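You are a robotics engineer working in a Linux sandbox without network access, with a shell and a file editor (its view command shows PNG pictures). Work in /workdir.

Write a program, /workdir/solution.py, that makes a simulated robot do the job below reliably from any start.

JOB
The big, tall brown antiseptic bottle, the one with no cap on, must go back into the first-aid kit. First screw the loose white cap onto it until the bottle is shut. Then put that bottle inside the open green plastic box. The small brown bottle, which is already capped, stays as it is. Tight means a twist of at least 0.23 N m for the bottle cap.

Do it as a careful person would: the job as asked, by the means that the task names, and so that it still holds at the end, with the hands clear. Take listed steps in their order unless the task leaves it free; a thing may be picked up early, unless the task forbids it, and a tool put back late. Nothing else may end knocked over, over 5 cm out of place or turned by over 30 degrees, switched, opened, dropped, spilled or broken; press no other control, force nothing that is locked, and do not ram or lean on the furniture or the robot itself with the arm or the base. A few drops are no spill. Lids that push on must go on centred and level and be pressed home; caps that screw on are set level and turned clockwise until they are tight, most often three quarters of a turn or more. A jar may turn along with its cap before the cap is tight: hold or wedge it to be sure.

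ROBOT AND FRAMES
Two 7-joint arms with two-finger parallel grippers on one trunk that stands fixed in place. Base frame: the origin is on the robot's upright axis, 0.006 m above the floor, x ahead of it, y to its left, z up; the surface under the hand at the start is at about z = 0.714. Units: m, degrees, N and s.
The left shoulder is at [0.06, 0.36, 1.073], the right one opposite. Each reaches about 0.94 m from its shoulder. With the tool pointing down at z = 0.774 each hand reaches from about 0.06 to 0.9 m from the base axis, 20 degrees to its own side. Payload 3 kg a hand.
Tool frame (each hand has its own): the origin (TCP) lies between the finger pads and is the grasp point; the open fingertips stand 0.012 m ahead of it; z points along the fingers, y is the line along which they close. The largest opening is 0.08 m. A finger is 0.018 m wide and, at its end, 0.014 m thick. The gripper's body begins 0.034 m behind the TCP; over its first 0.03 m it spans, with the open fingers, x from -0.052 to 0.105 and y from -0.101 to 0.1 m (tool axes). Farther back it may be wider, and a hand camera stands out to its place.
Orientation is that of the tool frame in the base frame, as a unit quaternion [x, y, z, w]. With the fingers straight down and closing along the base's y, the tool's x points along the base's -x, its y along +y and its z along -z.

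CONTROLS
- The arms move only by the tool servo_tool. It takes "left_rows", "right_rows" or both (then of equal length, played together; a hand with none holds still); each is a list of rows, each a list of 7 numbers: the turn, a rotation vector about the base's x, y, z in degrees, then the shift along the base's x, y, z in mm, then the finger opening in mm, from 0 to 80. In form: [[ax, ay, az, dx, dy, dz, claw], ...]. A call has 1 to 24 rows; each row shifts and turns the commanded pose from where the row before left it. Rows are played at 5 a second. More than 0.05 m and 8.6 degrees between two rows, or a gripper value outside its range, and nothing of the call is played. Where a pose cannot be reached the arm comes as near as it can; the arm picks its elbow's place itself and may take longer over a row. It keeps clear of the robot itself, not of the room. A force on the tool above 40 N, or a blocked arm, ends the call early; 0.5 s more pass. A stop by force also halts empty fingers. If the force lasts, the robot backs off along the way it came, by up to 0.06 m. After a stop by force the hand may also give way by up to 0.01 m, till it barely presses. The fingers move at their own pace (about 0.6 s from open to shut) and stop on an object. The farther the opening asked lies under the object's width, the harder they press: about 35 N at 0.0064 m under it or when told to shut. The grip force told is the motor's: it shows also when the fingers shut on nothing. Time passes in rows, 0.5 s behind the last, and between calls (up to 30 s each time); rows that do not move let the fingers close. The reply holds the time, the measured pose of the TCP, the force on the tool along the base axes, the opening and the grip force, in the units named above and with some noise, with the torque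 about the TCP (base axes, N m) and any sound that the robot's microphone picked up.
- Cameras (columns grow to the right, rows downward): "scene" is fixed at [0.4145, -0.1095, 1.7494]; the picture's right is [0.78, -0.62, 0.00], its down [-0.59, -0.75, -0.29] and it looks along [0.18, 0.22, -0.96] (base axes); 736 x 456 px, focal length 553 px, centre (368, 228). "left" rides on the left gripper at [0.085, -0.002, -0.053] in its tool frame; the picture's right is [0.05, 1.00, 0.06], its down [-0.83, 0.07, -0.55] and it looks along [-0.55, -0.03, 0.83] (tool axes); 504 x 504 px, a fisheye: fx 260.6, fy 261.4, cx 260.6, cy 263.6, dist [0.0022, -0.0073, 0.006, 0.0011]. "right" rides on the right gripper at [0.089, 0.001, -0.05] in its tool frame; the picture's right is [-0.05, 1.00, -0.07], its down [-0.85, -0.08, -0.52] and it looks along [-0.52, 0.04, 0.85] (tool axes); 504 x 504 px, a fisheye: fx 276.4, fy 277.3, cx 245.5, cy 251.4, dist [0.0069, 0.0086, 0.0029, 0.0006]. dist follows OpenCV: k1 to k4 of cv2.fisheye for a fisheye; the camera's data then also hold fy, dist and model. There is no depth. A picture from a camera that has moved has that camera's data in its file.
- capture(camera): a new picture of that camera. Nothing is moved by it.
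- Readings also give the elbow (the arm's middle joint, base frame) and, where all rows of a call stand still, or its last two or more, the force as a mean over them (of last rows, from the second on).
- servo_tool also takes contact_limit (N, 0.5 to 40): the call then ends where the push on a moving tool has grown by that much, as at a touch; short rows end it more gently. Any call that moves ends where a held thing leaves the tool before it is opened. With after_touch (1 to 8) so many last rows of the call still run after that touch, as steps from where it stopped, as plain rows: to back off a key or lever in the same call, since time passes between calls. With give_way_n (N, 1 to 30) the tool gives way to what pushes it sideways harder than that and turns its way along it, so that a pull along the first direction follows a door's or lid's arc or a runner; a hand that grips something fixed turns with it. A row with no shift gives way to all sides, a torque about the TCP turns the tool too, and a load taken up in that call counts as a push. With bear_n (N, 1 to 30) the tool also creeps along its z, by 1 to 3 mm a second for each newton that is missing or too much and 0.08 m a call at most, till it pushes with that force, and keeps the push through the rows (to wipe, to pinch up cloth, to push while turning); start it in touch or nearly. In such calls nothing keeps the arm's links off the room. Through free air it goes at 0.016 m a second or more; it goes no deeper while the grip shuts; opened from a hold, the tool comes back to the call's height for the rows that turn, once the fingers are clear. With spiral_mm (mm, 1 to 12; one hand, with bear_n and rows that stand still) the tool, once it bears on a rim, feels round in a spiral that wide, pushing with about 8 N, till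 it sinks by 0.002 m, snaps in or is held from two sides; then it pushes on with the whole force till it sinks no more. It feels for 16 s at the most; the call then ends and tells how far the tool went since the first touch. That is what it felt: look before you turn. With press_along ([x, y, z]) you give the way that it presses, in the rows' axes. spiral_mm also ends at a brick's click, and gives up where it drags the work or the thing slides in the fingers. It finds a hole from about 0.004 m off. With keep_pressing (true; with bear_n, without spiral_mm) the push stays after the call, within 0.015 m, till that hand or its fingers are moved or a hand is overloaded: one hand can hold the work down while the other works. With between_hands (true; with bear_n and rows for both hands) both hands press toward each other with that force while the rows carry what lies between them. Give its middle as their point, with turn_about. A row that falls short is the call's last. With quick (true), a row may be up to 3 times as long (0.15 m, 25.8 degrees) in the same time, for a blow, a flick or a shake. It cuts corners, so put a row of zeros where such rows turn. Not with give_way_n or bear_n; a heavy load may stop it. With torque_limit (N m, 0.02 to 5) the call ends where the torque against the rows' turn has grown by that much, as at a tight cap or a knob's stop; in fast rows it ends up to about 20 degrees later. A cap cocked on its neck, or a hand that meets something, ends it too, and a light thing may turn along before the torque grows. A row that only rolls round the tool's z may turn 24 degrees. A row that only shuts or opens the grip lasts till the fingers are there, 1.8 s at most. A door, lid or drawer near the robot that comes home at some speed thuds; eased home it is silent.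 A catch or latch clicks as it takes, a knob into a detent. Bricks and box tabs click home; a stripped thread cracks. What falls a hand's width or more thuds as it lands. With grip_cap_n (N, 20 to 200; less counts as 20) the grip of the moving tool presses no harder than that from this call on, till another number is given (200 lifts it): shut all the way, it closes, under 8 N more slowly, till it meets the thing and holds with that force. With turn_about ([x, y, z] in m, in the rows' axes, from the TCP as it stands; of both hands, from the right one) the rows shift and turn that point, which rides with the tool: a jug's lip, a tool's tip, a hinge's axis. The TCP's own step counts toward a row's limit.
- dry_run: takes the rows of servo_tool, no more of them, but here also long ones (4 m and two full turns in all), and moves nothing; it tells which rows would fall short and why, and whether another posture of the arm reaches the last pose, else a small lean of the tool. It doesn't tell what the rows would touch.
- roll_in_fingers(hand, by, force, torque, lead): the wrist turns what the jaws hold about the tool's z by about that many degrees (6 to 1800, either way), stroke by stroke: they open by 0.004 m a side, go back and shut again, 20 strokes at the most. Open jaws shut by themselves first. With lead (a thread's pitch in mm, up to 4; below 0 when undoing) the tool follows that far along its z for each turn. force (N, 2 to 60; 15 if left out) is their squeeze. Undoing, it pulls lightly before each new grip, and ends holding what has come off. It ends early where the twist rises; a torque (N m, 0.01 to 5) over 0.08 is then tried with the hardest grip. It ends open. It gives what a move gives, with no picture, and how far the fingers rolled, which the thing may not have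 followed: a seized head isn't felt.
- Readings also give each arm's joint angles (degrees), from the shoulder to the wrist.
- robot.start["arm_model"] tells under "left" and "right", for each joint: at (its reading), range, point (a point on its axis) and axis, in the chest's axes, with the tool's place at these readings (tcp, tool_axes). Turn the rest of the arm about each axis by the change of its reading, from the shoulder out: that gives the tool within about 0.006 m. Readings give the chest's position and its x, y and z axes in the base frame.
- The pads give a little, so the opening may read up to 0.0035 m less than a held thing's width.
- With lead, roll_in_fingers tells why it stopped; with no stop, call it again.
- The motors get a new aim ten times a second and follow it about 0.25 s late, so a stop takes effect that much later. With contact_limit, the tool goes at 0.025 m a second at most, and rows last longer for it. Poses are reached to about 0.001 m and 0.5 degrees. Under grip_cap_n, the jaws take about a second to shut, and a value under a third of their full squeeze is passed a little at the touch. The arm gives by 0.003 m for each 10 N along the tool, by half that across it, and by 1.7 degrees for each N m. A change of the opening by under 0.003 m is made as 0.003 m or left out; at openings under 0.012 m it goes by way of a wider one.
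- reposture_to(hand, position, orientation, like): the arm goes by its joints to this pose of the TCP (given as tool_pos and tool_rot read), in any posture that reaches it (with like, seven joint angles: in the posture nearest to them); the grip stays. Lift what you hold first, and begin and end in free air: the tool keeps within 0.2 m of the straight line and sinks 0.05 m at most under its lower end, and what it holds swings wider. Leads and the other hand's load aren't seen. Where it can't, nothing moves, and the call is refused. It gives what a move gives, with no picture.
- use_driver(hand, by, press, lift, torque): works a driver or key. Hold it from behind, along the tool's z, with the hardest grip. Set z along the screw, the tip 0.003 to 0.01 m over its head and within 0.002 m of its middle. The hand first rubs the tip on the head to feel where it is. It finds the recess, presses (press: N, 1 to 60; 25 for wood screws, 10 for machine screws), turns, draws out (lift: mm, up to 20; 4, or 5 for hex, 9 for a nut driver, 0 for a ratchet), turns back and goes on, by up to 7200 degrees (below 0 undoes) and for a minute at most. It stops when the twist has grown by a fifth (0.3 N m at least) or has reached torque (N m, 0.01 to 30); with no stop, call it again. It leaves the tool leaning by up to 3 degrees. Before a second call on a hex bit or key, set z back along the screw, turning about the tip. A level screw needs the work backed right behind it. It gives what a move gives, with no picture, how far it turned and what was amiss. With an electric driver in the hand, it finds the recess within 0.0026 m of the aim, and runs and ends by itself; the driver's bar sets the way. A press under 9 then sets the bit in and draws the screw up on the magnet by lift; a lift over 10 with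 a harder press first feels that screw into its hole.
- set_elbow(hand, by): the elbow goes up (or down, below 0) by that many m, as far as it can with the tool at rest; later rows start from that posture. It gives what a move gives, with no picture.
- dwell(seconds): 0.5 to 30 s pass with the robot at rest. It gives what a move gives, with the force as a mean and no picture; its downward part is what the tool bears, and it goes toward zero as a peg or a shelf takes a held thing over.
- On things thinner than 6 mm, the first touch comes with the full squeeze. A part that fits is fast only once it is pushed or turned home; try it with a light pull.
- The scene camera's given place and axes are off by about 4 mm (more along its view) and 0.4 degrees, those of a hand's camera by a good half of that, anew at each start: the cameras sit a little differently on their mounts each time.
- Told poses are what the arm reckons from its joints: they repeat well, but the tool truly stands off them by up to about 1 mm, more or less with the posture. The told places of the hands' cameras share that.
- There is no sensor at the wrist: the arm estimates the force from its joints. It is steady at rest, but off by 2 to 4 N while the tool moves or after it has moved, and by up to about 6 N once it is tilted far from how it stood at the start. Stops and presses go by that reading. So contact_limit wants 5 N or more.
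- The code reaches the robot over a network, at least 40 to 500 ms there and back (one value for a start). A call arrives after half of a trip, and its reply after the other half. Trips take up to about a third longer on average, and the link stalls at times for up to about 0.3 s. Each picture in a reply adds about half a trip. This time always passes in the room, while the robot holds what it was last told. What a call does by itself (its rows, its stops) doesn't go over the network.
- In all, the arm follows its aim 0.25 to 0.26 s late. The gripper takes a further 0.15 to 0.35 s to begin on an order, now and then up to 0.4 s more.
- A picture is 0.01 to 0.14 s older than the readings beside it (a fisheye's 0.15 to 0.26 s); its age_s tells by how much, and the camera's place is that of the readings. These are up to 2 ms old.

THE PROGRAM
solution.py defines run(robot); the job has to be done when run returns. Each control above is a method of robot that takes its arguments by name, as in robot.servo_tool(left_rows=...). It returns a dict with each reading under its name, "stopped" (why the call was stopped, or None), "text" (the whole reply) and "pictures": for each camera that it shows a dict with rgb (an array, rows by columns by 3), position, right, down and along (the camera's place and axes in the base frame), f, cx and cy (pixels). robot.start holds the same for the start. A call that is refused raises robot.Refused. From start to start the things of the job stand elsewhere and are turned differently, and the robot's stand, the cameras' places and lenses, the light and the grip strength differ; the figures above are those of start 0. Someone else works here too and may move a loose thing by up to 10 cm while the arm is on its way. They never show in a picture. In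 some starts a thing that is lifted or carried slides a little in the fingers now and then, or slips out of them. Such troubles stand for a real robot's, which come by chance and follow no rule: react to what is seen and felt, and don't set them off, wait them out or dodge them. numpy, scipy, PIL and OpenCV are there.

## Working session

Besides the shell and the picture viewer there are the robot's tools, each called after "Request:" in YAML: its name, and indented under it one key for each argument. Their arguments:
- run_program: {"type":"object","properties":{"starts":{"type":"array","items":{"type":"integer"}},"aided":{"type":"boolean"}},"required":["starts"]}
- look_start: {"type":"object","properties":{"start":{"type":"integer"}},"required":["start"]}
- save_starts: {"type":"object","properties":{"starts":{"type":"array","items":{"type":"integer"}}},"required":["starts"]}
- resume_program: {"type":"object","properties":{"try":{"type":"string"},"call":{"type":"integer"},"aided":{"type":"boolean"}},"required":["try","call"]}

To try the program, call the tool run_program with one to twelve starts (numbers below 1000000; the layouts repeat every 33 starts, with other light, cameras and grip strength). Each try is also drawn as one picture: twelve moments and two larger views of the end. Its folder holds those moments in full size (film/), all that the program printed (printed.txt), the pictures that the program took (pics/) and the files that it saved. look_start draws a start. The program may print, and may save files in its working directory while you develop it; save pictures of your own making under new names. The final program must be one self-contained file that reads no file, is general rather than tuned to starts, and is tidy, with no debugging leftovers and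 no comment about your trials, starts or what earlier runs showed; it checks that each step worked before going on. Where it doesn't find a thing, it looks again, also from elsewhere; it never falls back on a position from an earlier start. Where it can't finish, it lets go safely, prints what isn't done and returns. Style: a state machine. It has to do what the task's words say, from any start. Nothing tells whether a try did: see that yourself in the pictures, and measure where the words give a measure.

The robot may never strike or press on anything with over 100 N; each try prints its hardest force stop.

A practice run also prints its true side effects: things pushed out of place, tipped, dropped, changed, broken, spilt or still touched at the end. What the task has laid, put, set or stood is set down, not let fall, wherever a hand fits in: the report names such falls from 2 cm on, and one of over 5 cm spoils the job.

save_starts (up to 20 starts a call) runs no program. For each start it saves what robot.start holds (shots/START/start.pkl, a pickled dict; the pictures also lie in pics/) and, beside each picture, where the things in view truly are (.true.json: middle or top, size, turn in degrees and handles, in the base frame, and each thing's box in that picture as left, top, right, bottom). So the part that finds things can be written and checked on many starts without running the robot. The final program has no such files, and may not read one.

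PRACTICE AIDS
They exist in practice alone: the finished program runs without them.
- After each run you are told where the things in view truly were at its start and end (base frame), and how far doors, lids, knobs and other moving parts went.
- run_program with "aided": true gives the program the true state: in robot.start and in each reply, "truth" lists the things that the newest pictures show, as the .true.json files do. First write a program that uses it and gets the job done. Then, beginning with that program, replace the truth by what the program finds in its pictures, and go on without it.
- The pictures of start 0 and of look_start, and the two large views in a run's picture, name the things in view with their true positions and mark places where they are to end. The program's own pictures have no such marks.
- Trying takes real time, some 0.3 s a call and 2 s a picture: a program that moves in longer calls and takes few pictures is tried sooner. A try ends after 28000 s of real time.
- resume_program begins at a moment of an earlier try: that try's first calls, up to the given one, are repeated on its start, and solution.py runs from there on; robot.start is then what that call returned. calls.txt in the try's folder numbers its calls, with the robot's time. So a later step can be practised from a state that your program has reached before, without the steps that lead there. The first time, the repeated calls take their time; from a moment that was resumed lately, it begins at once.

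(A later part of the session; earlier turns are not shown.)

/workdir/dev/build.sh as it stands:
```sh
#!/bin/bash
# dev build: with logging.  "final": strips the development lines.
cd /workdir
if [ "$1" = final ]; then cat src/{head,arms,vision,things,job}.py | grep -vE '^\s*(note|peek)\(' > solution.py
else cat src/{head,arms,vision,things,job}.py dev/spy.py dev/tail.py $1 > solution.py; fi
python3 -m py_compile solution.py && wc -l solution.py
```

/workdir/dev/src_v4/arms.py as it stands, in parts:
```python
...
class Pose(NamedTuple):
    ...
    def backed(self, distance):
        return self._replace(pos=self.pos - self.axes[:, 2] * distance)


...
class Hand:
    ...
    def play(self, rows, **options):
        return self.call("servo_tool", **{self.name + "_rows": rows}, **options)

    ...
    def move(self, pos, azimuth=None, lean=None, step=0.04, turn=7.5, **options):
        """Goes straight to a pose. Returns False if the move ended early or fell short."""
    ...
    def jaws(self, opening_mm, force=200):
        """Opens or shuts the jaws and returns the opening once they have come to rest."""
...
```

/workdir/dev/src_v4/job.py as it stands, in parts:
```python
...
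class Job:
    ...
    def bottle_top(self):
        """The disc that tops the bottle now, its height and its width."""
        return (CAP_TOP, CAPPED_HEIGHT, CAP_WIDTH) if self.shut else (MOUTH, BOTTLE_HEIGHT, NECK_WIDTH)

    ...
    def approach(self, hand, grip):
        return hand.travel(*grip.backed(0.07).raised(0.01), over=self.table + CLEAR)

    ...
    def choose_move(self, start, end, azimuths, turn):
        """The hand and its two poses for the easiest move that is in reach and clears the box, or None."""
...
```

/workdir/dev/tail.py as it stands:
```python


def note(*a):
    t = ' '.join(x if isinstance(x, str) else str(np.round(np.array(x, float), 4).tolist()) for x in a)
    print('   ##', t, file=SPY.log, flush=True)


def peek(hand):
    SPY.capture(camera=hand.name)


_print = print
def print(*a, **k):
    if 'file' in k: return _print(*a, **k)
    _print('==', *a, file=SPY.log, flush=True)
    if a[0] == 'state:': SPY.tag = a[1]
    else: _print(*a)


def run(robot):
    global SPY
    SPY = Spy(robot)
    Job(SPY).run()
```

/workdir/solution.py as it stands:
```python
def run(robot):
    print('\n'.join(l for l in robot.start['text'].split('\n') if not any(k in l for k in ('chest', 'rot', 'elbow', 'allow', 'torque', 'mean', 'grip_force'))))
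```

Request:
resume_program:
  try: "042_start4022"
  call: 45

```text
start 4022: the program ran to its end; ended at 52 s after 0 calls; force stops 0; side effects: none; picture: runs/047_start4022/film.png
truly, at the start (base frame, m): antiseptic bottle middle [0.45, -0.289, 0.795], turned 113.0 degrees; first-aid box middle [0.847, -0.026, 0.766], turned -92.0 degrees; bottle cap middle [0.596, 0.026, 0.74], turned -106.0 degrees
truly, at the end (base frame, m): antiseptic bottle middle [0.45, -0.289, 0.795], turned 113.0 degrees; first-aid box middle [0.847, -0.026, 0.766], turned -92.0 degrees; plaster pack middle [0.704, -0.137, 0.734], turned -121.0 degrees; tablet strip middle [0.712, -0.143, 0.742], turned -121.0 degrees; bottle cap middle [0.596, 0.026, 0.74], turned -106.0 degrees; tube cap middle [0.821, -0.194, 0.739], turned 4.0 degrees; ointment tube middle [0.818, -0.158, 0.734], turned 4.0 degrees; antiseptic bottle middle [0.765, -0.022, 0.745], turned -2.0 degrees; medicine spoon middle [0.815, -0.077, 0.736], turned -90.0 degrees
t: 52.1
left_tool_pos: [0.5598, 0.3003, 1.12]
left_wrist_force: [-1.6, 0.8, 2.2]
left_gripper_width: 0.0799
left_joint angles: [7.2, -9.4, -0.4, 121.9, 0.1, 67.7, -83.2]
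right_tool_pos: [0.4499, -0.2898, 0.8525]
right_wrist_force: [0.2, 0.4, 1.3]
right_gripper_width: 0.0481
right_joint angles: [17.4, 1.5, -7.1, 157.1, 0.2, 21.2, -104.3]
```

Request:
resume_program:
  try: "042_start4022"
  call: 48

```text
start 4022: the program ran to its end; ended at 56 s after 0 calls; force stops 1, the hardest at 40 N; side effects: antiseptic big is still touched; picture: runs/048_start4022/film.png
truly, at the start (base frame, m): antiseptic bottle middle [0.45, -0.289, 0.795], turned 113.0 degrees; first-aid box middle [0.847, -0.026, 0.766], turned -92.0 degrees; bottle cap middle [0.596, 0.026, 0.74], turned -106.0 degrees
truly, at the end (base frame, m): antiseptic bottle middle [0.45, -0.289, 0.795], turned 113.0 degrees; first-aid box middle [0.847, -0.026, 0.766], turned -92.0 degrees; plaster pack middle [0.704, -0.137, 0.734], turned -121.0 degrees; tablet strip middle [0.712, -0.143, 0.742], turned -121.0 degrees; bottle cap middle [0.596, 0.026, 0.74], turned -106.0 degrees; tube cap middle [0.821, -0.194, 0.739], turned 4.0 degrees; ointment tube middle [0.818, -0.158, 0.734], turned 4.0 degrees; antiseptic bottle middle [0.765, -0.022, 0.745], turned -2.0 degrees; medicine spoon middle [0.815, -0.077, 0.736], turned -90.0 degrees
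t: 55.5
left_tool_pos: [0.5599, 0.3003, 1.1199]
left_wrist_force: [-1.6, 0.7, 2.0]
left_gripper_width: 0.0799
left_joint angles: [7.2, -9.4, -0.4, 121.9, 0.1, 67.7, -83.2]
right_tool_pos: [0.45, -0.2897, 0.8527]
right_wrist_force: [-0.1, 0.3, 0.7]
right_gripper_width: 0.0176
right_joint angles: [17.4, 1.5, -7.1, 157.0, 0.1, 21.4, -104.2]
stops so far: 1, the hardest at 40 N
```

Request:
resume_program:
  try: "042_start4022"
  call: 56

```text
start 4022: the program ran to its end; ended at 69 s after 0 calls; force stops 1, the hardest at 40 N; side effects: none; picture: runs/049_start4022/film.png
truly, at the start (base frame, m): antiseptic bottle middle [0.45, -0.289, 0.795], turned 113.0 degrees; first-aid box middle [0.847, -0.026, 0.766], turned -92.0 degrees; bottle cap middle [0.596, 0.026, 0.74], turned -106.0 degrees
truly, at the end (base frame, m): antiseptic bottle middle [0.45, -0.196, 0.795], turned 89.0 degrees; first-aid box middle [0.847, -0.026, 0.766], turned -92.0 degrees; plaster pack middle [0.704, -0.137, 0.734], turned -121.0 degrees; bottle cap middle [0.596, 0.026, 0.74], turned -106.0 degrees; tablet strip middle [0.712, -0.143, 0.742], turned -121.0 degrees; antiseptic bottle middle [0.765, -0.022, 0.745], turned -2.0 degrees; tube cap middle [0.821, -0.194, 0.739], turned 4.0 degrees; ointment tube middle [0.818, -0.158, 0.734], turned 4.0 degrees; bottle cap middle [0.767, 0.021, 0.744], turned -2.0 degrees; medicine spoon middle [0.815, -0.077, 0.736], turned -90.0 degrees; cut tablet strip middle [0.799, 0.006, 0.735], turned -92.0 degrees; short tablet strip middle [0.788, 0.034, 0.748], turned 88.0 degrees; vitamin strip middle [0.824, -0.038, 0.735], turned -91.0 degrees; tablet strip middle [0.738, 0.095, 0.732], turned 2.0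 degrees
t: 68.7
left_tool_pos: [0.5601, 0.3003, 1.1199]
left_wrist_force: [-1.2, 0.8, 1.1]
left_gripper_width: 0.0799
left_joint angles: [7.2, -9.4, -0.4, 121.9, 0.1, 67.7, -83.2]
right_tool_pos: [0.4508, -0.1964, 0.908]
right_wrist_force: [1.1, -0.2, -1.7]
right_gripper_width: 0.0416
right_joint angles: [22.3, -4.2, 0.5, 151.6, -0.7, 32.7, -66.8]
stops so far: 1, the hardest at 40 N
```

Request:
resume_program:
  try: "042_start4022"
  call: 72

```text
start 4022: the program ran to its end; ended at 90 s after 0 calls; force stops 0; side effects: none; picture: runs/050_start4022/film.png
truly, at the start (base frame, m): antiseptic bottle middle [0.45, -0.289, 0.795], turned 113.0 degrees; first-aid box middle [0.847, -0.026, 0.766], turned -92.0 degrees; bottle cap middle [0.596, 0.026, 0.74], turned -106.0 degrees
truly, at the end (base frame, m): antiseptic bottle middle [0.45, -0.196, 0.795], turned 89.0 degrees; first-aid box middle [0.847, -0.026, 0.766], turned -92.0 degrees; bottle cap middle [0.596, 0.026, 0.74], turned -106.0 degrees; plaster pack middle [0.704, -0.137, 0.734], turned -121.0 degrees; tablet strip middle [0.712, -0.143, 0.742], turned -121.0 degrees; antiseptic bottle middle [0.765, -0.022, 0.745], turned -2.0 degrees; tube cap middle [0.821, -0.194, 0.739], turned 4.0 degrees; ointment tube middle [0.818, -0.158, 0.734], turned 4.0 degrees; bottle cap middle [0.767, 0.021, 0.744], turned -2.0 degrees; medicine spoon middle [0.815, -0.077, 0.736], turned -90.0 degrees
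t: 89.7
left_tool_pos: [0.4501, -0.196, 0.9603]
left_wrist_force: [-1.1, 0.0, 1.0]
left_gripper_width: 0.0799
left_joint angles: [37.4, 30.6, 20.8, 94.1, -12.1, 57.5, -27.9]
right_tool_pos: [0.4492, -0.2718, 0.9445]
right_wrist_force: [2.1, 0.0, 0.0]
right_gripper_width: 0.0796
right_joint angles: [21.3, -3.5, -30.3, 151.2, 66.4, 67.0, -145.6]
stops so far: 1, the hardest at 40 N
```

Request:
resume_program:
  try: "042_start4022"
  call: 47

```text
start 4022: the program ran to its end; ended at 55 s after 0 calls; force stops 1, the hardest at 40 N; side effects: antiseptic big is still touched; picture: runs/051_start4022/film.png
truly, at the start (base frame, m): antiseptic bottle middle [0.45, -0.289, 0.795], turned 113.0 degrees; first-aid box middle [0.847, -0.026, 0.766], turned -92.0 degrees; bottle cap middle [0.596, 0.026, 0.74], turned -106.0 degrees
truly, at the end (base frame, m): antiseptic bottle middle [0.45, -0.289, 0.795], turned 113.0 degrees; first-aid box middle [0.847, -0.026, 0.766], turned -92.0 degrees; plaster pack middle [0.704, -0.137, 0.734], turned -121.0 degrees; tablet strip middle [0.712, -0.143, 0.742], turned -121.0 degrees; bottle cap middle [0.596, 0.026, 0.74], turned -106.0 degrees; tube cap middle [0.821, -0.194, 0.739], turned 4.0 degrees; ointment tube middle [0.818, -0.158, 0.734], turned 4.0 degrees; antiseptic bottle middle [0.765, -0.022, 0.745], turned -2.0 degrees; medicine spoon middle [0.815, -0.077, 0.736], turned -90.0 degrees
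t: 54.5
left_tool_pos: [0.56, 0.3004, 1.1199]
left_wrist_force: [-1.6, 0.8, 1.9]
left_gripper_width: 0.0799
left_joint angles: [7.2, -9.4, -0.4, 121.9, 0.1, 67.7, -83.2]
right_tool_pos: [0.4499, -0.2897, 0.8527]
right_wrist_force: [-0.1, 0.5, -0.1]
right_gripper_width: 0.0176
right_joint angles: [17.4, 1.5, -7.1, 157.0, 0.1, 21.4, -104.2]
stops so far: 1, the hardest at 40 N
stopped in row 1 (right hand): the force on the tool passed its limit at 40 N (the readings are from after the stop); the commanded pose is now the measured one
```

Request:
resume_program:
  try: "042_start4016"
  call: 46

```text
start 4016: the program ran to its end; ended at 67 s after 0 calls; force stops 1, the hardest at 46 N; side effects: antiseptic big is still touched; picture: runs/052_start4016/film.png
truly, at the start (base frame, m): antiseptic bottle middle [0.501, 0.044, 0.789], turned 144.0 degrees; first-aid box middle [0.86, 0.033, 0.76], turned -93.0 degrees; tablet strip middle [0.754, 0.156, 0.726], turned 0.0 degrees; bottle cap middle [0.587, 0.089, 0.734], turned -69.0 degrees; tape spool middle [0.815, 0.175, 0.736], turned -94.0 degrees; eye drop carton middle [0.854, 0.166, 0.739], turned -96.0 degrees; bottle cap middle [0.781, 0.081, 0.739], turned -3.0 degrees; short tablet strip middle [0.802, 0.094, 0.742], turned 86.0 degrees; cotton wool wad middle [0.826, 0.118, 0.732]; tablet strip middle [0.734, -0.124, 0.737], turned -43.0 degrees; plaster pack middle [0.726, -0.132, 0.729], turned -43.0 degrees; cut tablet strip middle [0.812, 0.065, 0.729], turned -93.0 degrees; antiseptic bottle middle [0.778, 0.038, 0.739], turned -3.0 degrees; cotton bud pouch middle [0.929, 0.155, 0.731]; vitamin strip middle [0.837, 0.02, 0.729], turned -93.0 degrees
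truly, at the end (base frame, m): antiseptic bottle middle [0.501, 0.045, 0.789], turned 144.0 degrees; first-aid box middle [0.86, 0.033, 0.76], turned -93.0 degrees; bottle cap middle [0.587, 0.089, 0.734], turned -69.0 degrees; antiseptic bottle middle [0.778, 0.038, 0.739], turned -3.0 degrees; tablet strip middle [0.754, 0.156, 0.726], turned 0.0 degrees; bottle cap middle [0.781, 0.081, 0.739], turned -3.0 degrees; tablet strip middle [0.734, -0.124, 0.737], turned -43.0 degrees; plaster pack middle [0.726, -0.132, 0.729], turned -43.0 degrees; short tablet strip middle [0.802, 0.094, 0.742], turned 86.0 degrees; cut tablet strip middle [0.812, 0.065, 0.729], turned -93.0 degrees; cotton wool wad middle [0.826, 0.118, 0.732]; vitamin strip middle [0.837, 0.02, 0.729], turned -93.0 degrees; tape spool middle [0.815, 0.175, 0.736], turned -94.0 degrees; medicine spoon middle [0.826, -0.018, 0.73], turned -92.0 degrees; ointment tube middle [0.827, -0.099, 0.729], turned 2.0 degrees; empty foil wrapper middle [0.861, 0.001, 0.732], its own corners [[0.829, 0.01, 0.732], [0.836, -0.02, 0.733], [0.893, -0.007, 0.732], [0.886, 0.023, 0.731]], 100% lying open
t: 67.2
left_tool_pos: [0.5594, 0.3001, 1.1195]
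left_wrist_force: [0.8, -0.6, 1.9]
left_gripper_width: 0.0799
left_joint angles: [21.6, -9.8, -13.9, 122.1, -2.4, 67.6, -81.0]
right_tool_pos: [0.5006, 0.0458, 0.8473]
right_wrist_force: [-0.5, -0.1, 1.2]
right_gripper_width: 0.0174
right_joint angles: [39.3, 27.4, 3.4, 116.4, -2.7, 36.5, -100.0]
stops so far: 1, the hardest at 46 N
stopped in row 1 (right hand): the force on the tool passed its limit at 46 N (the readings are from after the stop); the commanded pose is now the measured one
```

```bash
cd /workdir && cat > dev/spike.py <<'E'


def stand_bottle(self):
    import re
    disc, height, width = self.bottle_top()
    top, yaw = self.bottle.origin + UP * height, self.bottle.yaw
    start = top - UP * 0.009
    hand, grip, rest = self.choose_move(start, start, (yaw, yaw + 180), 0)
    self.approach(hand, grip); hand.claw = 48.; hand.move(*grip.backed(0.03)); hand.move(*grip, step=0.005)
    rng = np.random.default_rng(1); out = {0: [], 1: [], 2: []}
    for k in range(150):
        v = k % 3
        hand.jaws(28)
        hand.move(grip.pos + rng.uniform(-.0012, .0012, 3), grip.azimuth + rng.uniform(-5, 5))
        for claw, cap in (((0, 20),), ((21, 200), (0, 20)), ((17, 200), (0, 20)))[v]:
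            r = hand.play([[0, 0, 0, 0, 0, 0, claw]], grip_cap_n=cap)
            if r['stopped']: out[v].append((k, claw, re.findall(r'(\d+) N', str(r['stopped']))))
        if hand.empty: print('lost', k); break
    print(out)
    hand.jaws(48); hand.move(*grip.backed(0.06))
Job.stand_bottle = stand_bottle
E
dev/build.sh dev/spike.py
```

```text
1346 solution.py
```

Request:
resume_program:
  try: "042_start4022"
  call: 1

```text
start 4022: the program ran to its end; ended at 674 s after 594 calls; force stops 1, the hardest at 40 N; side effects: none; picture: runs/053_start4022/film.png
truly, at the start (base frame, m): antiseptic bottle middle [0.45, -0.289, 0.795], turned 113.0 degrees; first-aid box middle [0.847, -0.026, 0.766], turned -92.0 degrees; bottle cap middle [0.596, 0.026, 0.74], turned -106.0 degrees
truly, at the end (base frame, m): antiseptic bottle middle [0.451, -0.288, 0.795], turned 100.0 degrees; first-aid box middle [0.847, -0.026, 0.766], turned -92.0 degrees; plaster pack middle [0.704, -0.137, 0.734], turned -121.0 degrees; tablet strip middle [0.712, -0.143, 0.742], turned -121.0 degrees; bottle cap middle [0.596, 0.026, 0.74], turned -106.0 degrees; tube cap middle [0.821, -0.194, 0.739], turned 4.0 degrees; ointment tube middle [0.818, -0.158, 0.734], turned 4.0 degrees; antiseptic bottle middle [0.765, -0.022, 0.745], turned -2.0 degrees
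{0: [(123, 0, ['40'])], 1: [], 2: [(86, 17, []), (101, 17, []), (107, 17, []), (113, 17, []), (140, 17, [])]}
```

```bash
cd /workdir && grep -n "stopped" runs/053_start4022/log.txt | sed -E 's/ q \[[^]]*\]//' | cut -c1-330 | head -4; sed -n '60,75p' runs/053_start4022/log.txt | sed -E 's/ q \[[^]]*\]//' | cut -c1-200
```

```text
381:360 405.3 servo r {'grip_ca': 200} [0.4506, -0.2895, 0.8515] F [0.2, 0.5, -0.3] Tz -0.06 0.08 w 0.0171 42.6 ['stopped in row 1 (right hand): the held thing left the tool; the commanded pose is now the measured one']
436:415 466.0 servo r {'grip_ca': 200} [0.4516, -0.2897, 0.8513] F [0.1, 0.9, 0.6] Tz -0.01 0.07 w 0.0171 43.1 ['stopped in row 1 (right hand): the held thing left the tool; the commanded pose is now the measured one']
458:437 489.8 servo r {'grip_ca': 200} [0.4507, -0.2903, 0.8513] F [0.5, 1.3, -0.5] Tz -0.08 0.04 w 0.0169 42.7 ['stopped in row 1 (right hand): the held thing left the tool; the commanded pose is now the measured one']
480:459 518.0 servo r {'grip_ca': 200} [0.4499, -0.2884, 0.8515] F [0.2, -0.2, 0.5] Tz -0.14 0.05 w 0.0171 43.4 ['stopped in row 1 (right hand): the held thing left the tool; the commanded pose is now the measured one']
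39 dry ['right_rows'] every row is in reach
40 48.3 servo r {} [0.4503, -0.2894, 0.9318] F [-0.3, 0.0, -0.9] Tz -0.1 0.12 w 0.0799 0.1 
41 49.2 servo r {} [0.4509, -0.2894, 0.8816] F [-0.5, -0.9, 0.5] Tz -0.09 0.16 w 0.0481 0.1 
42 51.0 servo r {} [0.4506, -0.2898, 0.8522] F [0.3, 0.6, 1.0] Tz -0.14 0.11 w 0.0481 0.0 
43 52.2 servo r {'grip_ca': 200} [0.4506, -0.2898, 0.8519] F [0.2, 0.5, 0.8] Tz -0.11 0.12 w 0.0281 0.0 
44 52.9 servo r {} [0.4506, -0.2885, 0.8509] F [0.3, -0.2, 0.9] Tz -0.13 0.12 w 0.0281 0.0 
45 54.5 servo r {'grip_ca': 20} [0.4499, -0.2885, 0.8513] F [1.5, -0.1, 0.7] Tz -0.15 0.12 w 0.0175 21.1 
46 55.6 servo r {'grip_ca': 200} [0.45, -0.2886, 0.8513] F [0.6, -0.8, 0.6] Tz -0.18 0.12 w 0.0275 0.1 
47 56.4 servo r {} [0.4502, -0.2892, 0.8524] F [1.1, 0.3, -0.1] Tz -0.08 0.13 w 0.0275 0.1 
48 57.4 servo r {'grip_ca': 200} [0.4502, -0.2892, 0.8524] F [1.0, 0.2, 0.0] Tz -0.12 0.12 w 0.0214 0.1 
49 58.5 servo r {'grip_ca': 20} [0.4502, -0.2892, 0.8524] F [0.9, 0.3, 0.0] Tz -0.09 0.12 w 0.0173 16.7 
50 59.5 servo r {'grip_ca': 200} [0.4503, -0.2892, 0.8524] F [1.1, 0.2, 0.1] Tz -0.1 0.13 w 0.0283 0.0 
51 60.3 servo r {} [0.4504, -0.2904, 0.8524] F [0.5, 0.6, -0.2] Tz 0.0 0.12 w 0.0283 0.0 
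52 62.2 servo r {'grip_ca': 200} [0.4505, -0.2904, 0.8524] F [0.4, 0.7, -0.2] Tz -0.01 0.12 w 0.0176 4.3 
53 63.2 servo r {'grip_ca': 20} [0.4505, -0.2904, 0.8524] F [0.3, 0.6, -0.1] Tz -0.01 0.13 w 0.0176 21.4 
54 64.4 servo r {'grip_ca': 200} [0.4505, -0.2904, 0.8524] F [0.4, 0.6, -0.2] Tz -0.01 0.12 w 0.0275 0.2 
```

```bash
cd /workdir && dev/build.sh final && cmp solution.py dev/final_v4.py && echo same && grep -nE "^\s*#|  # " solution.py | cut -c1-150; grep -niE "trial|start [0-9]|earlier run|debug|truth|open\(|pickle" solution.py
```

```text
1261 solution.py
same
57:# ---------------------------------------------------------------- arms
59:# Resting pose of each hand: position, azimuth, joint angles.
272:# ---------------------------------------------------------------- pictures
274:# Weights on the logarithms of red, green and blue that make a thing stand out from its surroundings.
499:# ---------------------------------------------------------------- things
512:# Models, in mm: lists of the parts whose outlines show in a picture.
692:# ---------------------------------------------------------------- the job
694:MOST_VISITS = 30            # of any one state
695:MOST_LOOKS = 7              # over the whole table, in one search
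696:TABLE_GUESS = 0.72          # only until the cameras have measured it
697:CLEAR = 0.23                # above the table: here a hand passes over everything, the other hand's hold included
698:ELBOW_ROOM = 0.19           # between the standing bottle and a hand that works down at the table
699:LOWEST = 0.0135             # of the TCP above the table, with the fingers straight down
701:SEATED_HEIGHT = 0.140       # of the cap's top when it rests on the thread
702:TIGHT, TWIST_NOISE = 0.23, 0.04     # N m
703:CAP_FORCE = 25              # N: enough to turn the cap, and gentle on its thin wall
705:TIPPING = 45.0              # the azimuth at which the left wrist leans freely both ways
708:# Leans and swings of the hand that takes the bottle to the box; a lean lengthens the reach.
710:# The gripper's foremost points, in tool axes.
714:# Where pictures are taken. Lookouts: ahead of and outward from the resting poses. The others: swing, offset, height.
745:    # ------------------------------------------------------------ looking
833:    # ------------------------------------------------------------ moving
903:    # ------------------------------------------------------------ states that find things
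1005:    # ------------------------------------------------------------ states that put right what has fallen
1062:    # ------------------------------------------------------------ states that do the job
438:            trial = Thing(self.parts, self.origin, turned(turn) @ self.axes)
441:                for points, normals, cue in trial.outlines(view):
445:            options.append((total.max() / np.sqrt(count), self.origin + shifts[total.argmax(), 0], trial.axes))
```

Request:
run_program:
  starts: [4026,4027,4028,4029,4030,4031,4032,4033,4034]

```text
start 4026: the program ran to its end; ended at 289 s after 205 calls; force stops 0; side effects: none; picture: runs/054_start4026/film.png
truly, at the start (base frame, m): antiseptic bottle middle [0.471, 0.049, 0.78], turned 180.0 degrees; first-aid box middle [0.862, 0.1, 0.751], turned -89.0 degrees; tablet strip middle [0.714, 0.216, 0.716], turned 5.0 degrees; bottle cap middle [0.594, 0.132, 0.724], turned -101.0 degrees; tape spool middle [0.807, 0.239, 0.728], turned -90.0 degrees; eye drop carton middle [0.847, 0.232, 0.73], turned -92.0 degrees; bottle cap middle [0.78, 0.143, 0.729], turned 1.0 degrees; short tablet strip middle [0.8, 0.157, 0.732], turned 90.0 degrees; tablet strip middle [0.732, -0.057, 0.727], turned -90.0 degrees; plaster pack middle [0.722, -0.056, 0.719], turned -90.0 degrees; cotton wool wad middle [0.825, 0.188, 0.722]; antiseptic bottle middle [0.78, 0.1, 0.729], turned 1.0 degrees; cut tablet strip middle [0.812, 0.129, 0.719], turned -89.0 degrees
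truly, at the end (base frame, m): antiseptic bottle middle [0.867, 0.135, 0.783], turned -180.0 degrees; first-aid box middle [0.862, 0.1, 0.751], turned -89.0 degrees; tablet strip middle [0.714, 0.216, 0.716], turned 5.0 degrees; bottle cap middle [0.867, 0.135, 0.842], turned 171.0 degrees
state: prepare
state: find_box
state: find_table
state: plan
state: find_cap
state: plan
state: find_bottle
state: plan
state: choose_spots
state: plan
state: stand_bottle
state: check_bottle
state: plan
state: hold_bottle
state: measure_mouth
state: pick_cap
state: seat_cap
state: check_seat
state: screw_cap
The cap took a twist of 0.33 N m.
state: check_shut
state: choose_berth
state: pick_bottle
state: stow_bottle
state: check_stowed
state: finish
Done: the bottle is shut and in the box.

start 4027: the program ran to its end; ended at 508 s after 341 calls; force stops 0; side effects: none; picture: runs/054_start4027/film.png
truly, at the start (base frame, m): antiseptic bottle middle [0.613, 0.268, 0.783], turned -161.0 degrees; first-aid box middle [0.84, 0.183, 0.754], turned -83.0 degrees; bottle cap middle [0.555, 0.194, 0.727], turned -91.0 degrees; tablet strip middle [0.713, 0.285, 0.719], turned 11.0 degrees; tape spool middle [0.77, 0.315, 0.729], turned -83.0 degrees; bottle cap middle [0.753, 0.216, 0.732], turned 7.0 degrees
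truly, at the end (base frame, m): antiseptic bottle middle [0.451, -0.08, 0.783], turned -91.0 degrees; first-aid box middle [0.84, 0.183, 0.754], turned -83.0 degrees; tablet strip middle [0.713, 0.285, 0.719], turned 11.0 degrees; bottle cap middle [0.753, 0.216, 0.732], turned 7.0 degrees; tape spool middle [0.77, 0.315, 0.729], turned -83.0 degrees; short tablet strip middle [0.772, 0.233, 0.735], turned 97.0 degrees
state: prepare
state: find_box
state: find_table
state: plan
state: find_cap
state: plan
state: find_bottle
state: plan
state: choose_spots
state: plan
state: stand_bottle
state: check_bottle
state: plan
state: hold_bottle
state: measure_mouth
state: pick_cap
state: seat_cap
The load has slipped out of the left hand.
state: check_cap
state: plan
state: find_cap
state: find_cap
state: find_cap
state: plan
state: clear_cap
state: fetch_cap
Stopped, as the cap lies where no hand gets at it. Not done: the bottle is neither shut nor in the box.

start 4028: the program ran to its end; ended at 713 s after 440 calls; force stops 0; side effects: none; picture: runs/054_start4028/film.png
truly, at the start (base frame, m): antiseptic bottle middle [0.464, -0.092, 0.792], turned -167.0 degrees; first-aid box middle [0.775, 0.028, 0.763], turned -90.0 degrees; tape spool middle [0.723, 0.168, 0.74], turned -91.0 degrees; tablet strip middle [0.663, 0.146, 0.729], turned 3.0 degrees; eye drop carton middle [0.763, 0.161, 0.74], turned -93.0 degrees; short tablet strip middle [0.714, 0.086, 0.744], turned 89.0 degrees; cotton wool wad middle [0.74, 0.119, 0.735]; bottle cap middle [0.694, 0.072, 0.741], turned 0.0 degrees; bottle cap middle [0.499, 0.063, 0.736], turned -46.0 degrees; cut tablet strip middle [0.726, 0.058, 0.731], turned -90.0 degrees; antiseptic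 bottle middle [0.694, 0.029, 0.741], turned 0.0 degrees; cotton bud pouch middle [0.838, 0.154, 0.734]; vitamin strip middle [0.753, 0.015, 0.732], turned -90.0 degrees; empty foil wrapper middle [0.778, -0.003, 0.735], its own corners [[0.746, 0.004, 0.735], [0.755, -0.026, 0.735], [0.81, -0.01, 0.734], [0.802, 0.02, 0.734]], 100% lying open; medicine spoon middle [0.745, -0.024, 0.732], turned -89.0 degrees; tablet strip middle [0.646, -0.119, 0.739], turned -79.0 degrees
truly, at the end (base frame, m): antiseptic bottle middle [0.781, 0.062, 0.795], turned 177.0 degrees; first-aid box middle [0.776, 0.028, 0.763], turned -90.0 degrees; bottle cap middle [0.781, 0.062, 0.854], turned -11.0 degrees; tablet strip middle [0.663, 0.146, 0.729], turned 3.0 degrees; tape spool middle [0.723, 0.168, 0.74], turned -91.0 degrees
state: prepare
state: find_box
state: find_table
state: plan
state: find_cap
state: plan
state: find_bottle
state: plan
state: choose_spots
state: plan
state: stand_bottle
state: check_bottle
state: plan
state: hold_bottle
state: measure_mouth
state: pick_cap
state: seat_cap
The load has slipped out of the left hand.
state: check_cap
state: plan
state: clear_cap
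state: stand_bottle
The load has slipped out of the right hand.
state: check_bottle
state: plan
state: clear_cap
state: stand_bottle
The load has slipped out of the right hand.
state: check_bottle
state: plan
state: clear_cap
state: stand_bottle
state: check_bottle
state: plan
state: clear_cap
state: fetch_cap
state: check_cap
state: plan
state: clear_cap
state: tip_cap
state: check_cap
state: plan
state: stand_bottle
state: check_bottle
state: plan
state: hold_bottle
state: measure_mouth
state: pick_cap
state: seat_cap
state: check_seat
state: screw_cap
The cap took a twist of 0.40 N m.
state: check_shut
state: choose_berth
state: pick_bottle
state: stow_bottle
state: check_stowed
state: finish
Done: the bottle is shut and in the box.

start 4029: the program ran to its end; ended at 614 s after 412 calls; force stops 0; side effects: none; picture: runs/054_start4029/film.png
truly, at the start (base frame, m): antiseptic bottle middle [0.573, -0.061, 0.795], turned 99.0 degrees; first-aid box middle [0.82, 0.016, 0.766], turned -85.0 degrees; bottle cap middle [0.555, 0.044, 0.74], turned -31.0 degrees; tablet strip middle [0.696, 0.121, 0.732], turned 9.0 degrees; tape spool middle [0.754, 0.149, 0.743], turned -85.0 degrees; eye drop carton middle [0.794, 0.147, 0.744], turned -87.0 degrees; bottle cap middle [0.734, 0.051, 0.745], turned 6.0 degrees; short tablet strip middle [0.753, 0.068, 0.748], turned 95.0 degrees; cotton wool wad middle [0.774, 0.1, 0.739]; tablet strip middle [0.748, -0.184, 0.742], turned -128.0 degrees; plaster pack middle [0.741, -0.177, 0.735], turned -128.0 degrees; cut tablet strip middle [0.768, 0.041, 0.735], turned -84.0 degrees; antiseptic bottle middle [0.739, 0.009, 0.745], turned 6.0 degrees
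truly, at the end (base frame, m): antiseptic bottle middle [0.824, 0.049, 0.798], turned 5.0 degrees; first-aid box middle [0.82, 0.016, 0.766], turned -85.0 degrees; bottle cap middle [0.824, 0.049, 0.857], turned 86.0 degrees; tablet strip middle [0.696, 0.121, 0.732], turned 9.0 degrees
state: prepare
state: find_box
state: find_table
state: plan
state: find_cap
state: plan
state: find_bottle
state: plan
state: choose_spots
state: plan
state: stand_bottle
state: check_bottle
state: plan
state: hold_bottle
state: measure_mouth
state: pick_cap
state: seat_cap
The load has slipped out of the left hand.
state: check_cap
state: plan
state: clear_cap
state: stand_bottle
state: check_bottle
state: plan
state: clear_cap
state: fetch_cap
state: check_cap
state: plan
state: clear_cap
state: tip_cap
The load has slipped out of the left hand.
state: check_cap
state: plan
state: stand_bottle
state: check_bottle
state: plan
state: hold_bottle
state: measure_mouth
state: pick_cap
state: seat_cap
state: check_seat
state: screw_cap
The cap took a twist of 0.42 N m.
state: check_shut
state: choose_berth
state: pick_bottle
state: stow_bottle
The load has slipped out of the left hand.
state: check_bottle
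state: plan
state: choose_berth
state: pick_bottle
state: stow_bottle
state: check_stowed
state: finish
Done: the bottle is shut and in the box.

start 4030: the program ran to its end; ended at 443 s after 298 calls; force stops 0; side effects: none; picture: runs/054_start4030/film.png
truly, at the start (base frame, m): antiseptic bottle middle [0.714, -0.168, 0.777], turned -14.0 degrees; first-aid box middle [0.841, 0.097, 0.748], turned -94.0 degrees; bottle cap middle [0.57, 0.163, 0.721], turned -44.0 degrees; tablet strip middle [0.737, 0.222, 0.713], turned -1.0 degrees; bottle cap middle [0.763, 0.147, 0.726], turned -4.0 degrees; short tablet strip middle [0.785, 0.159, 0.729], turned 85.0 degrees; tape spool middle [0.799, 0.24, 0.725], turned -95.0 degrees; antiseptic bottle middle [0.76, 0.104, 0.726], turned -4.0 degrees; cotton wool wad middle [0.81, 0.188, 0.721]; cut tablet strip middle [0.794, 0.13, 0.716], turned -94.0 degrees; eye drop carton middle [0.838, 0.23, 0.726], turned -97.0 degrees; vitamin strip middle [0.818, 0.085, 0.717], turned -94.0 degrees; tablet strip middle [0.729, -0.032, 0.724], turned -82.0 degrees; plaster pack middle [0.718, -0.033, 0.716], turned -82.0 degrees; medicine spoon middle [0.807, 0.047, 0.717], turned -93.0 degrees
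truly, at the end (base frame, m): antiseptic bottle middle [0.851, 0.129, 0.78], turned 175.0 degrees; first-aid box middle [0.841, 0.097, 0.748], turned -94.0 degrees; bottle cap middle [0.851, 0.129, 0.839], turned -132.0 degrees; tablet strip middle [0.737, 0.222, 0.713], turned -1.0 degrees
state: prepare
state: find_box
state: find_table
state: plan
state: find_cap
state: plan
state: find_bottle
state: plan
state: choose_spots
state: plan
state: stand_bottle
state: check_bottle
state: plan
state: stand_bottle
state: check_bottle
state: plan
state: hold_bottle
state: measure_mouth
state: pick_cap
state: seat_cap
state: check_seat
state: screw_cap
The cap took a twist of 0.49 N m.
state: check_shut
state: choose_berth
state: pick_bottle
state: stow_bottle
The load has slipped out of the left hand.
state: check_bottle
state: plan
state: choose_berth
state: pick_bottle
state: stow_bottle
The load has slipped out of the left hand.
state: check_bottle
state: plan
state: choose_berth
state: pick_bottle
state: stow_bottle
state: check_stowed
state: finish
Done: the bottle is shut and in the box.

start 4031: the program ran to its end; ended at 931 s after 681 calls; force stops 0; side effects: none; picture: runs/054_start4031/film.png
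truly, at the start (base frame, m): antiseptic bottle middle [0.455, 0.11, 0.782], turned 8.0 degrees; first-aid box middle [0.795, 0.06, 0.753], turned -87.0 degrees; tablet strip middle [0.665, -0.075, 0.729], turned -145.0 degrees; plaster pack middle [0.66, -0.067, 0.721], turned -146.0 degrees; tube cap middle [0.784, -0.113, 0.726], turned 9.0 degrees; ointment tube middle [0.778, -0.074, 0.721], turned 9.0 degrees; crepe bandage middle [0.83, -0.062, 0.737]; medicine spoon middle [0.768, 0.006, 0.722], turned -86.0 degrees; antiseptic bottle middle [0.714, 0.056, 0.731], turned 3.0 degrees; empty foil wrapper middle [0.8, 0.029, 0.725], its own corners [[0.768, 0.034, 0.724], [0.778, 0.005, 0.725], [0.833, 0.024, 0.724], [0.822, 0.053, 0.723]], 100% lying open; vitamin strip middle [0.774, 0.045, 0.721], turned -86.0 degrees; bandage roll middle [0.918, -0.053, 0.727]; bottle cap middle [0.535, 0.078, 0.726], turned -43.0 degrees; bottle cap middle [0.711, 0.099, 0.731], turned 3.0 degrees; cut tablet strip middle [0.744, 0.087, 0.721], turned -87.0 degrees
truly, at the end (base frame, m): antiseptic bottle middle [0.8, 0.094, 0.785], turned -176.0 degrees; first-aid box middle [0.795, 0.06, 0.753], turned -87.0 degrees; bottle cap middle [0.8, 0.094, 0.844], turned 30.0 degrees; tablet strip middle [0.661, 0.167, 0.718], turned 8.0 degrees; tape spool middle [0.735, 0.196, 0.728], turned -87.0 degrees
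state: prepare
state: find_box
state: find_table
state: plan
state: find_cap
state: plan
state: find_bottle
state: plan
state: choose_spots
state: plan
state: stand_bottle
The load has slipped out of the left hand.
state: check_bottle
state: plan
state: find_bottle
state: find_bottle
state: plan
state: stand_bottle
state: check_bottle
state: plan
state: stand_bottle
state: check_bottle
state: plan
state: hold_bottle
state: measure_mouth
state: pick_cap
state: seat_cap
The load has slipped out of the left hand.
state: check_cap
state: plan
state: clear_cap
state: stand_bottle
state: check_bottle
state: plan
state: clear_cap
state: fetch_cap
The load has slipped out of the left hand.
state: check_cap
state: plan
state: clear_cap
state: fetch_cap
state: check_cap
state: plan
state: clear_cap
state: tip_cap
The load has slipped out of the left hand.
state: check_cap
state: plan
state: clear_cap
state: fetch_cap
state: check_cap
state: plan
state: clear_cap
state: tip_cap
state: check_cap
state: plan
state: stand_bottle
state: check_bottle
state: plan
state: hold_bottle
state: measure_mouth
state: pick_cap
state: seat_cap
The load has slipped out of the left hand.
state: check_cap
state: plan
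state: clear_cap
state: tip_cap
state: check_cap
state: plan
state: hold_bottle
state: measure_mouth
state: pick_cap
state: seat_cap
state: check_seat
state: screw_cap
The cap took a twist of 0.46 N m.
state: check_shut
state: choose_berth
state: pick_bottle
state: stow_bottle
state: check_stowed
state: finish
Done: the bottle is shut and in the box.

start 4032: the program ran to its end; ended at 290 s after 204 calls; force stops 0; side effects: none; picture: runs/054_start4032/film.png
truly, at the start (base frame, m): antiseptic bottle middle [0.532, -0.199, 0.792], turned 12.0 degrees; first-aid box middle [0.854, 0.116, 0.763], turned -88.0 degrees; bottle cap middle [0.582, 0.136, 0.736], turned -42.0 degrees; tablet strip middle [0.698, 0.215, 0.728], turned -144.0 degrees; bottle cap middle [0.77, 0.156, 0.741], turned 3.0 degrees; short tablet strip middle [0.79, 0.171, 0.744], turned 92.0 degrees; tape spool middle [0.795, 0.253, 0.739], turned -88.0 degrees; antiseptic bottle middle [0.772, 0.113, 0.741], turned 3.0 degrees; cotton wool wad middle [0.814, 0.204, 0.734]; eye drop carton middle [0.834, 0.248, 0.742], turned -90.0 degrees; cut tablet strip middle [0.803, 0.144, 0.731], turned -87.0 degrees; vitamin strip middle [0.832, 0.102, 0.732], turned -87.0 degrees; medicine spoon middle [0.826, 0.063, 0.732], turned -86.0 degrees; tablet strip middle [0.727, -0.028, 0.739], turned -93.0 degrees; empty foil wrapper middle [0.858, 0.085, 0.735], its own corners [[0.826, 0.09, 0.735], [0.836, 0.061, 0.735], [0.891, 0.08, 0.734], [0.88, 0.109, 0.734]], 100% lying open; plaster pack middle [0.717, -0.027, 0.731], turned -93.0 degrees
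truly, at the end (base frame, m): antiseptic bottle middle [0.859, 0.149, 0.795], turned 1.0 degrees; first-aid box middle [0.854, 0.116, 0.763], turned -88.0 degrees; tablet strip middle [0.698, 0.215, 0.728], turned -144.0 degrees; bottle cap middle [0.859, 0.149, 0.854], turned -126.0 degrees
state: prepare
state: find_box
state: find_table
state: plan
state: find_cap
state: plan
state: find_bottle
state: plan
state: choose_spots
state: plan
state: stand_bottle
state: check_bottle
state: plan
state: hold_bottle
state: measure_mouth
state: pick_cap
state: seat_cap
state: check_seat
state: screw_cap
The cap took a twist of 0.45 N m.
state: check_shut
state: choose_berth
state: pick_bottle
state: stow_bottle
state: check_stowed
state: finish
Done: the bottle is shut and in the box.

start 4033: the program ran to its end; ended at 324 s after 209 calls; force stops 0; side effects: none; picture: runs/054_start4033/film.png
truly, at the start (base frame, m): antiseptic bottle middle [0.452, -0.258, 0.786], turned -56.0 degrees; first-aid box middle [0.811, 0.039, 0.757], turned -87.0 degrees; bottle cap middle [0.529, 0.075, 0.73], turned -47.0 degrees; tablet strip middle [0.693, 0.15, 0.722], turned 6.0 degrees; bottle cap middle [0.727, 0.079, 0.735], turned 3.0 degrees; plaster pack middle [0.661, -0.072, 0.725], turned -108.0 degrees; tablet strip middle [0.671, -0.076, 0.733], turned -107.0 degrees; antiseptic bottle middle [0.729, 0.036, 0.735], turned 3.0 degrees; short tablet strip middle [0.747, 0.094, 0.738], turned 92.0 degrees; tape spool middle [0.752, 0.176, 0.732], turned 92.0 degrees; cut tablet strip middle [0.76, 0.066, 0.725], turned -87.0 degrees; cotton wool wad middle [0.771, 0.126, 0.728]; vitamin strip middle [0.789, 0.024, 0.725], turned -87.0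 degrees; eye drop carton middle [0.791, 0.171, 0.734], turned -90.0 degrees; medicine spoon middle [0.783, -0.015, 0.726], turned -86.0 degrees; empty foil wrapper middle [0.816, 0.008, 0.729], its own corners [[0.783, 0.013, 0.729], [0.794, -0.016, 0.729], [0.848, 0.003, 0.728], [0.838, 0.032, 0.728]], 100% lying open
truly, at the end (base frame, m): antiseptic bottle middle [0.814, 0.074, 0.789], turned 180.0 degrees; first-aid box middle [0.811, 0.039, 0.757], turned -87.0 degrees; bottle cap middle [0.814, 0.074, 0.848], turned -135.0 degrees; tablet strip middle [0.693, 0.15, 0.722], turned 6.0 degrees
state: prepare
state: find_box
state: find_table
state: plan
state: find_cap
state: plan
state: find_bottle
state: plan
state: choose_spots
state: plan
state: stand_bottle
state: check_bottle
state: plan
state: hold_bottle
state: measure_mouth
state: pick_cap
state: seat_cap
state: check_seat
state: screw_cap
The cap took a twist of 0.34 N m.
state: check_shut
state: choose_berth
state: pick_bottle
state: stow_bottle
state: check_stowed
state: finish
Done: the bottle is shut and in the box.

start 4034: the program ran to its end; ended at 328 s after 202 calls; force stops 0; side effects: none; picture: runs/054_start4034/film.png
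truly, at the start (base frame, m): antiseptic bottle middle [0.41, 0.013, 0.779], turned -161.0 degrees; first-aid box middle [0.797, 0.121, 0.75], turned -83.0 degrees; tablet strip middle [0.69, -0.061, 0.727], turned -53.0 degrees; plaster pack middle [0.682, -0.066, 0.719], turned -53.0 degrees; tube cap middle [0.797, -0.052, 0.724], turned 13.0 degrees; ointment tube middle [0.789, -0.014, 0.719], turned 13.0 degrees; bottle cap middle [0.524, 0.12, 0.724], turned -102.0 degrees; tablet strip middle [0.671, 0.223, 0.716], turned 11.0 degrees; tape spool middle [0.727, 0.253, 0.726], turned -83.0 degrees; antiseptic bottle middle [0.716, 0.112, 0.729], turned 7.0 degrees; crepe bandage middle [0.839, 0.001, 0.735]; medicine spoon middle [0.773, 0.065, 0.72], turned -82.0 degrees; eye drop carton middle [0.768, 0.251, 0.729], turned -86.0 degrees; bottle cap middle [0.71, 0.154, 0.728], turned 7.0 degrees; short tablet strip middle [0.729, 0.171, 0.731], turned 96.0 degrees; cotton wool wad middle [0.749, 0.205, 0.723]
truly, at the end (base frame, m): antiseptic bottle middle [0.797, 0.155, 0.782], turned -176.0 degrees; first-aid box middle [0.797, 0.121, 0.75], turned -83.0 degrees; bottle cap middle [0.797, 0.155, 0.841], turned 172.0 degrees; tablet strip middle [0.671, 0.223, 0.716], turned 11.0 degrees; tape spool middle [0.727, 0.253, 0.726], turned -83.0 degrees; bottle cap middle [0.71, 0.154, 0.728], turned 7.0 degrees; short tablet strip middle [0.729, 0.171, 0.731], turned 96.0 degrees; eye drop carton middle [0.768, 0.251, 0.729], turned -86.0 degrees; cotton wool wad middle [0.749, 0.205, 0.723]
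state: prepare
state: find_box
state: find_table
state: plan
state: find_cap
state: plan
state: find_bottle
state: plan
state: choose_spots
state: plan
state: stand_bottle
state: check_bottle
state: plan
state: hold_bottle
state: measure_mouth
state: pick_cap
state: seat_cap
state: check_seat
state: screw_cap
The cap took a twist of 0.43 N m.
state: check_shut
state: choose_berth
state: pick_bottle
state: stow_bottle
state: check_stowed
state: finish
Done: the bottle is shut and in the box.
```

View /workdir/runs/054_start4027/film.png

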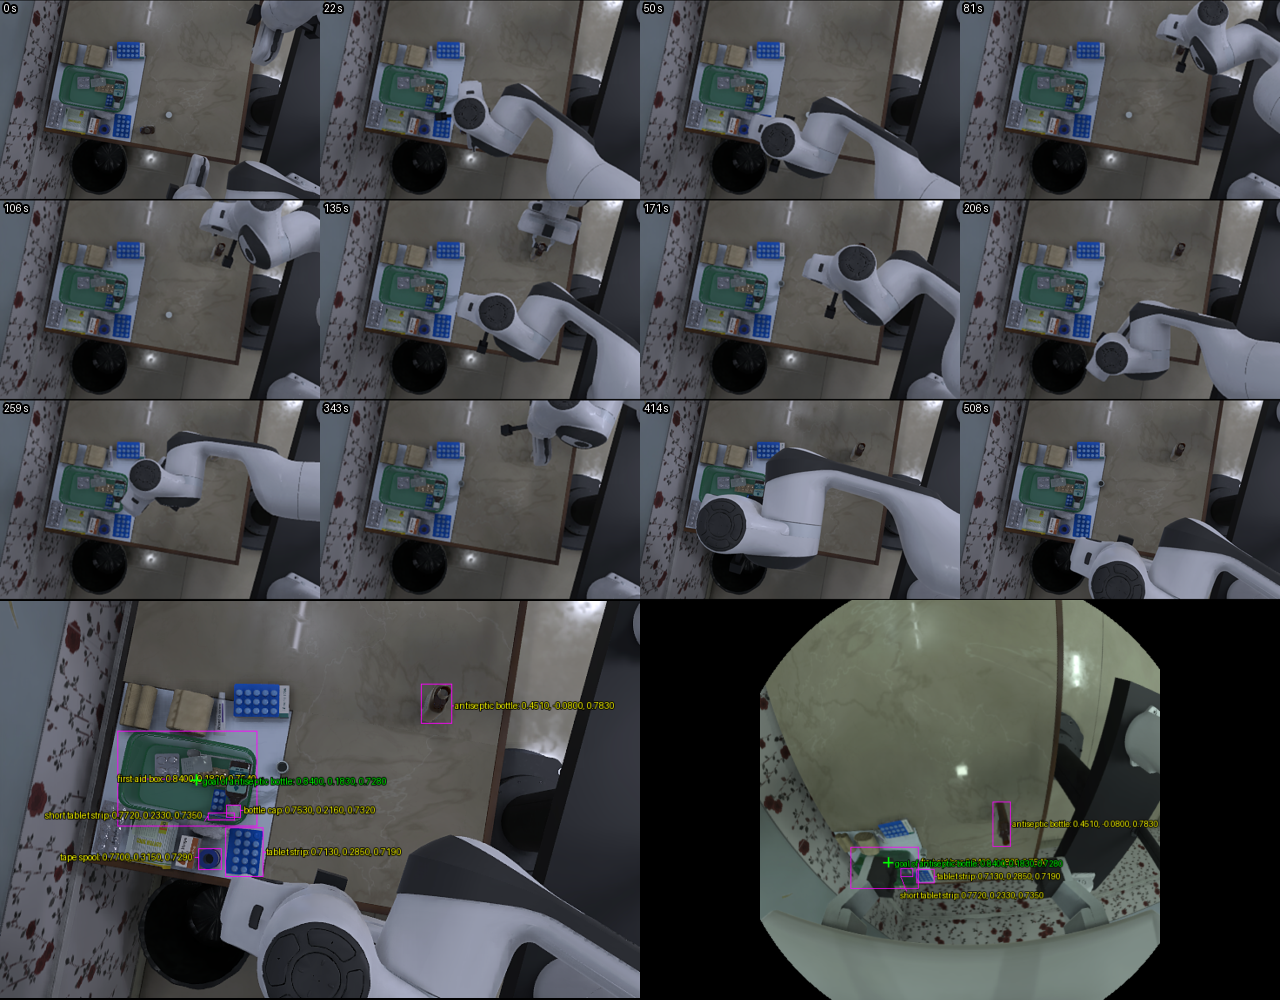

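```bash
cd /workdir && python3 - <<'E'
import glob,numpy as np,cv2
key=lambda f:int(f.split('/')[-1].split('_')[0])
ims=[]
for r in sorted(glob.glob('runs/042_*')+glob.glob('runs/054_*')):
    if '4027' in r: continue
    l=cv2.imread(sorted(glob.glob(r+'/pics/*_left.png'),key=key)[-1])
    l=cv2.resize(l[150:430,112:392],(130,130),interpolation=cv2.INTER_AREA);cv2.putText(l,r[-4:],(3,12),0,.4,(0,255,255));ims.append(l)
A=np.vstack([np.hstack(ims[i:i+10]) for i in (0,10)])
fs=sorted(glob.glob('runs/054_start4027/pics/*.png'),key=key)[-3:];print(fs)
B=cv2.resize(np.hstack([cv2.imread(f) for f in fs]),(1300,433))
cv2.imwrite('dev/m1.png',np.vstack([A,B]))
E
for d in runs/041_* runs/042_* runs/054_*; do r=$(awk '/^state/{s=$2} /slipped/{printf "%s ", s}' $d/printed.txt); [ -n "$r" ] && echo "${d##*start}: $r"; done; cat runs/{041,042,054}_*/printed.txt | grep -c slipped; cat runs/{041,042,054}_*/printed.txt | grep twist | awk '{print $7}' | sort | sed -n '1p;$p'
```

```text
['runs/054_start4027/pics/371_left.png', 'runs/054_start4027/pics/374_left.png', 'runs/054_start4027/pics/377_left.png']
4003: seat_cap 
4004: seat_cap seat_cap 
4005: stow_bottle 
4009: seat_cap 
4011: stow_bottle 
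4014: stand_bottle stand_bottle stand_bottle stow_bottle 
4024: seat_cap stand_bottle 
4027: seat_cap 
4028: seat_cap stand_bottle stand_bottle 
4029: seat_cap tip_cap stow_bottle 
4030: stow_bottle stow_bottle 
4031: stand_bottle seat_cap fetch_cap tip_cap seat_cap 
26
0.31
0.53
```

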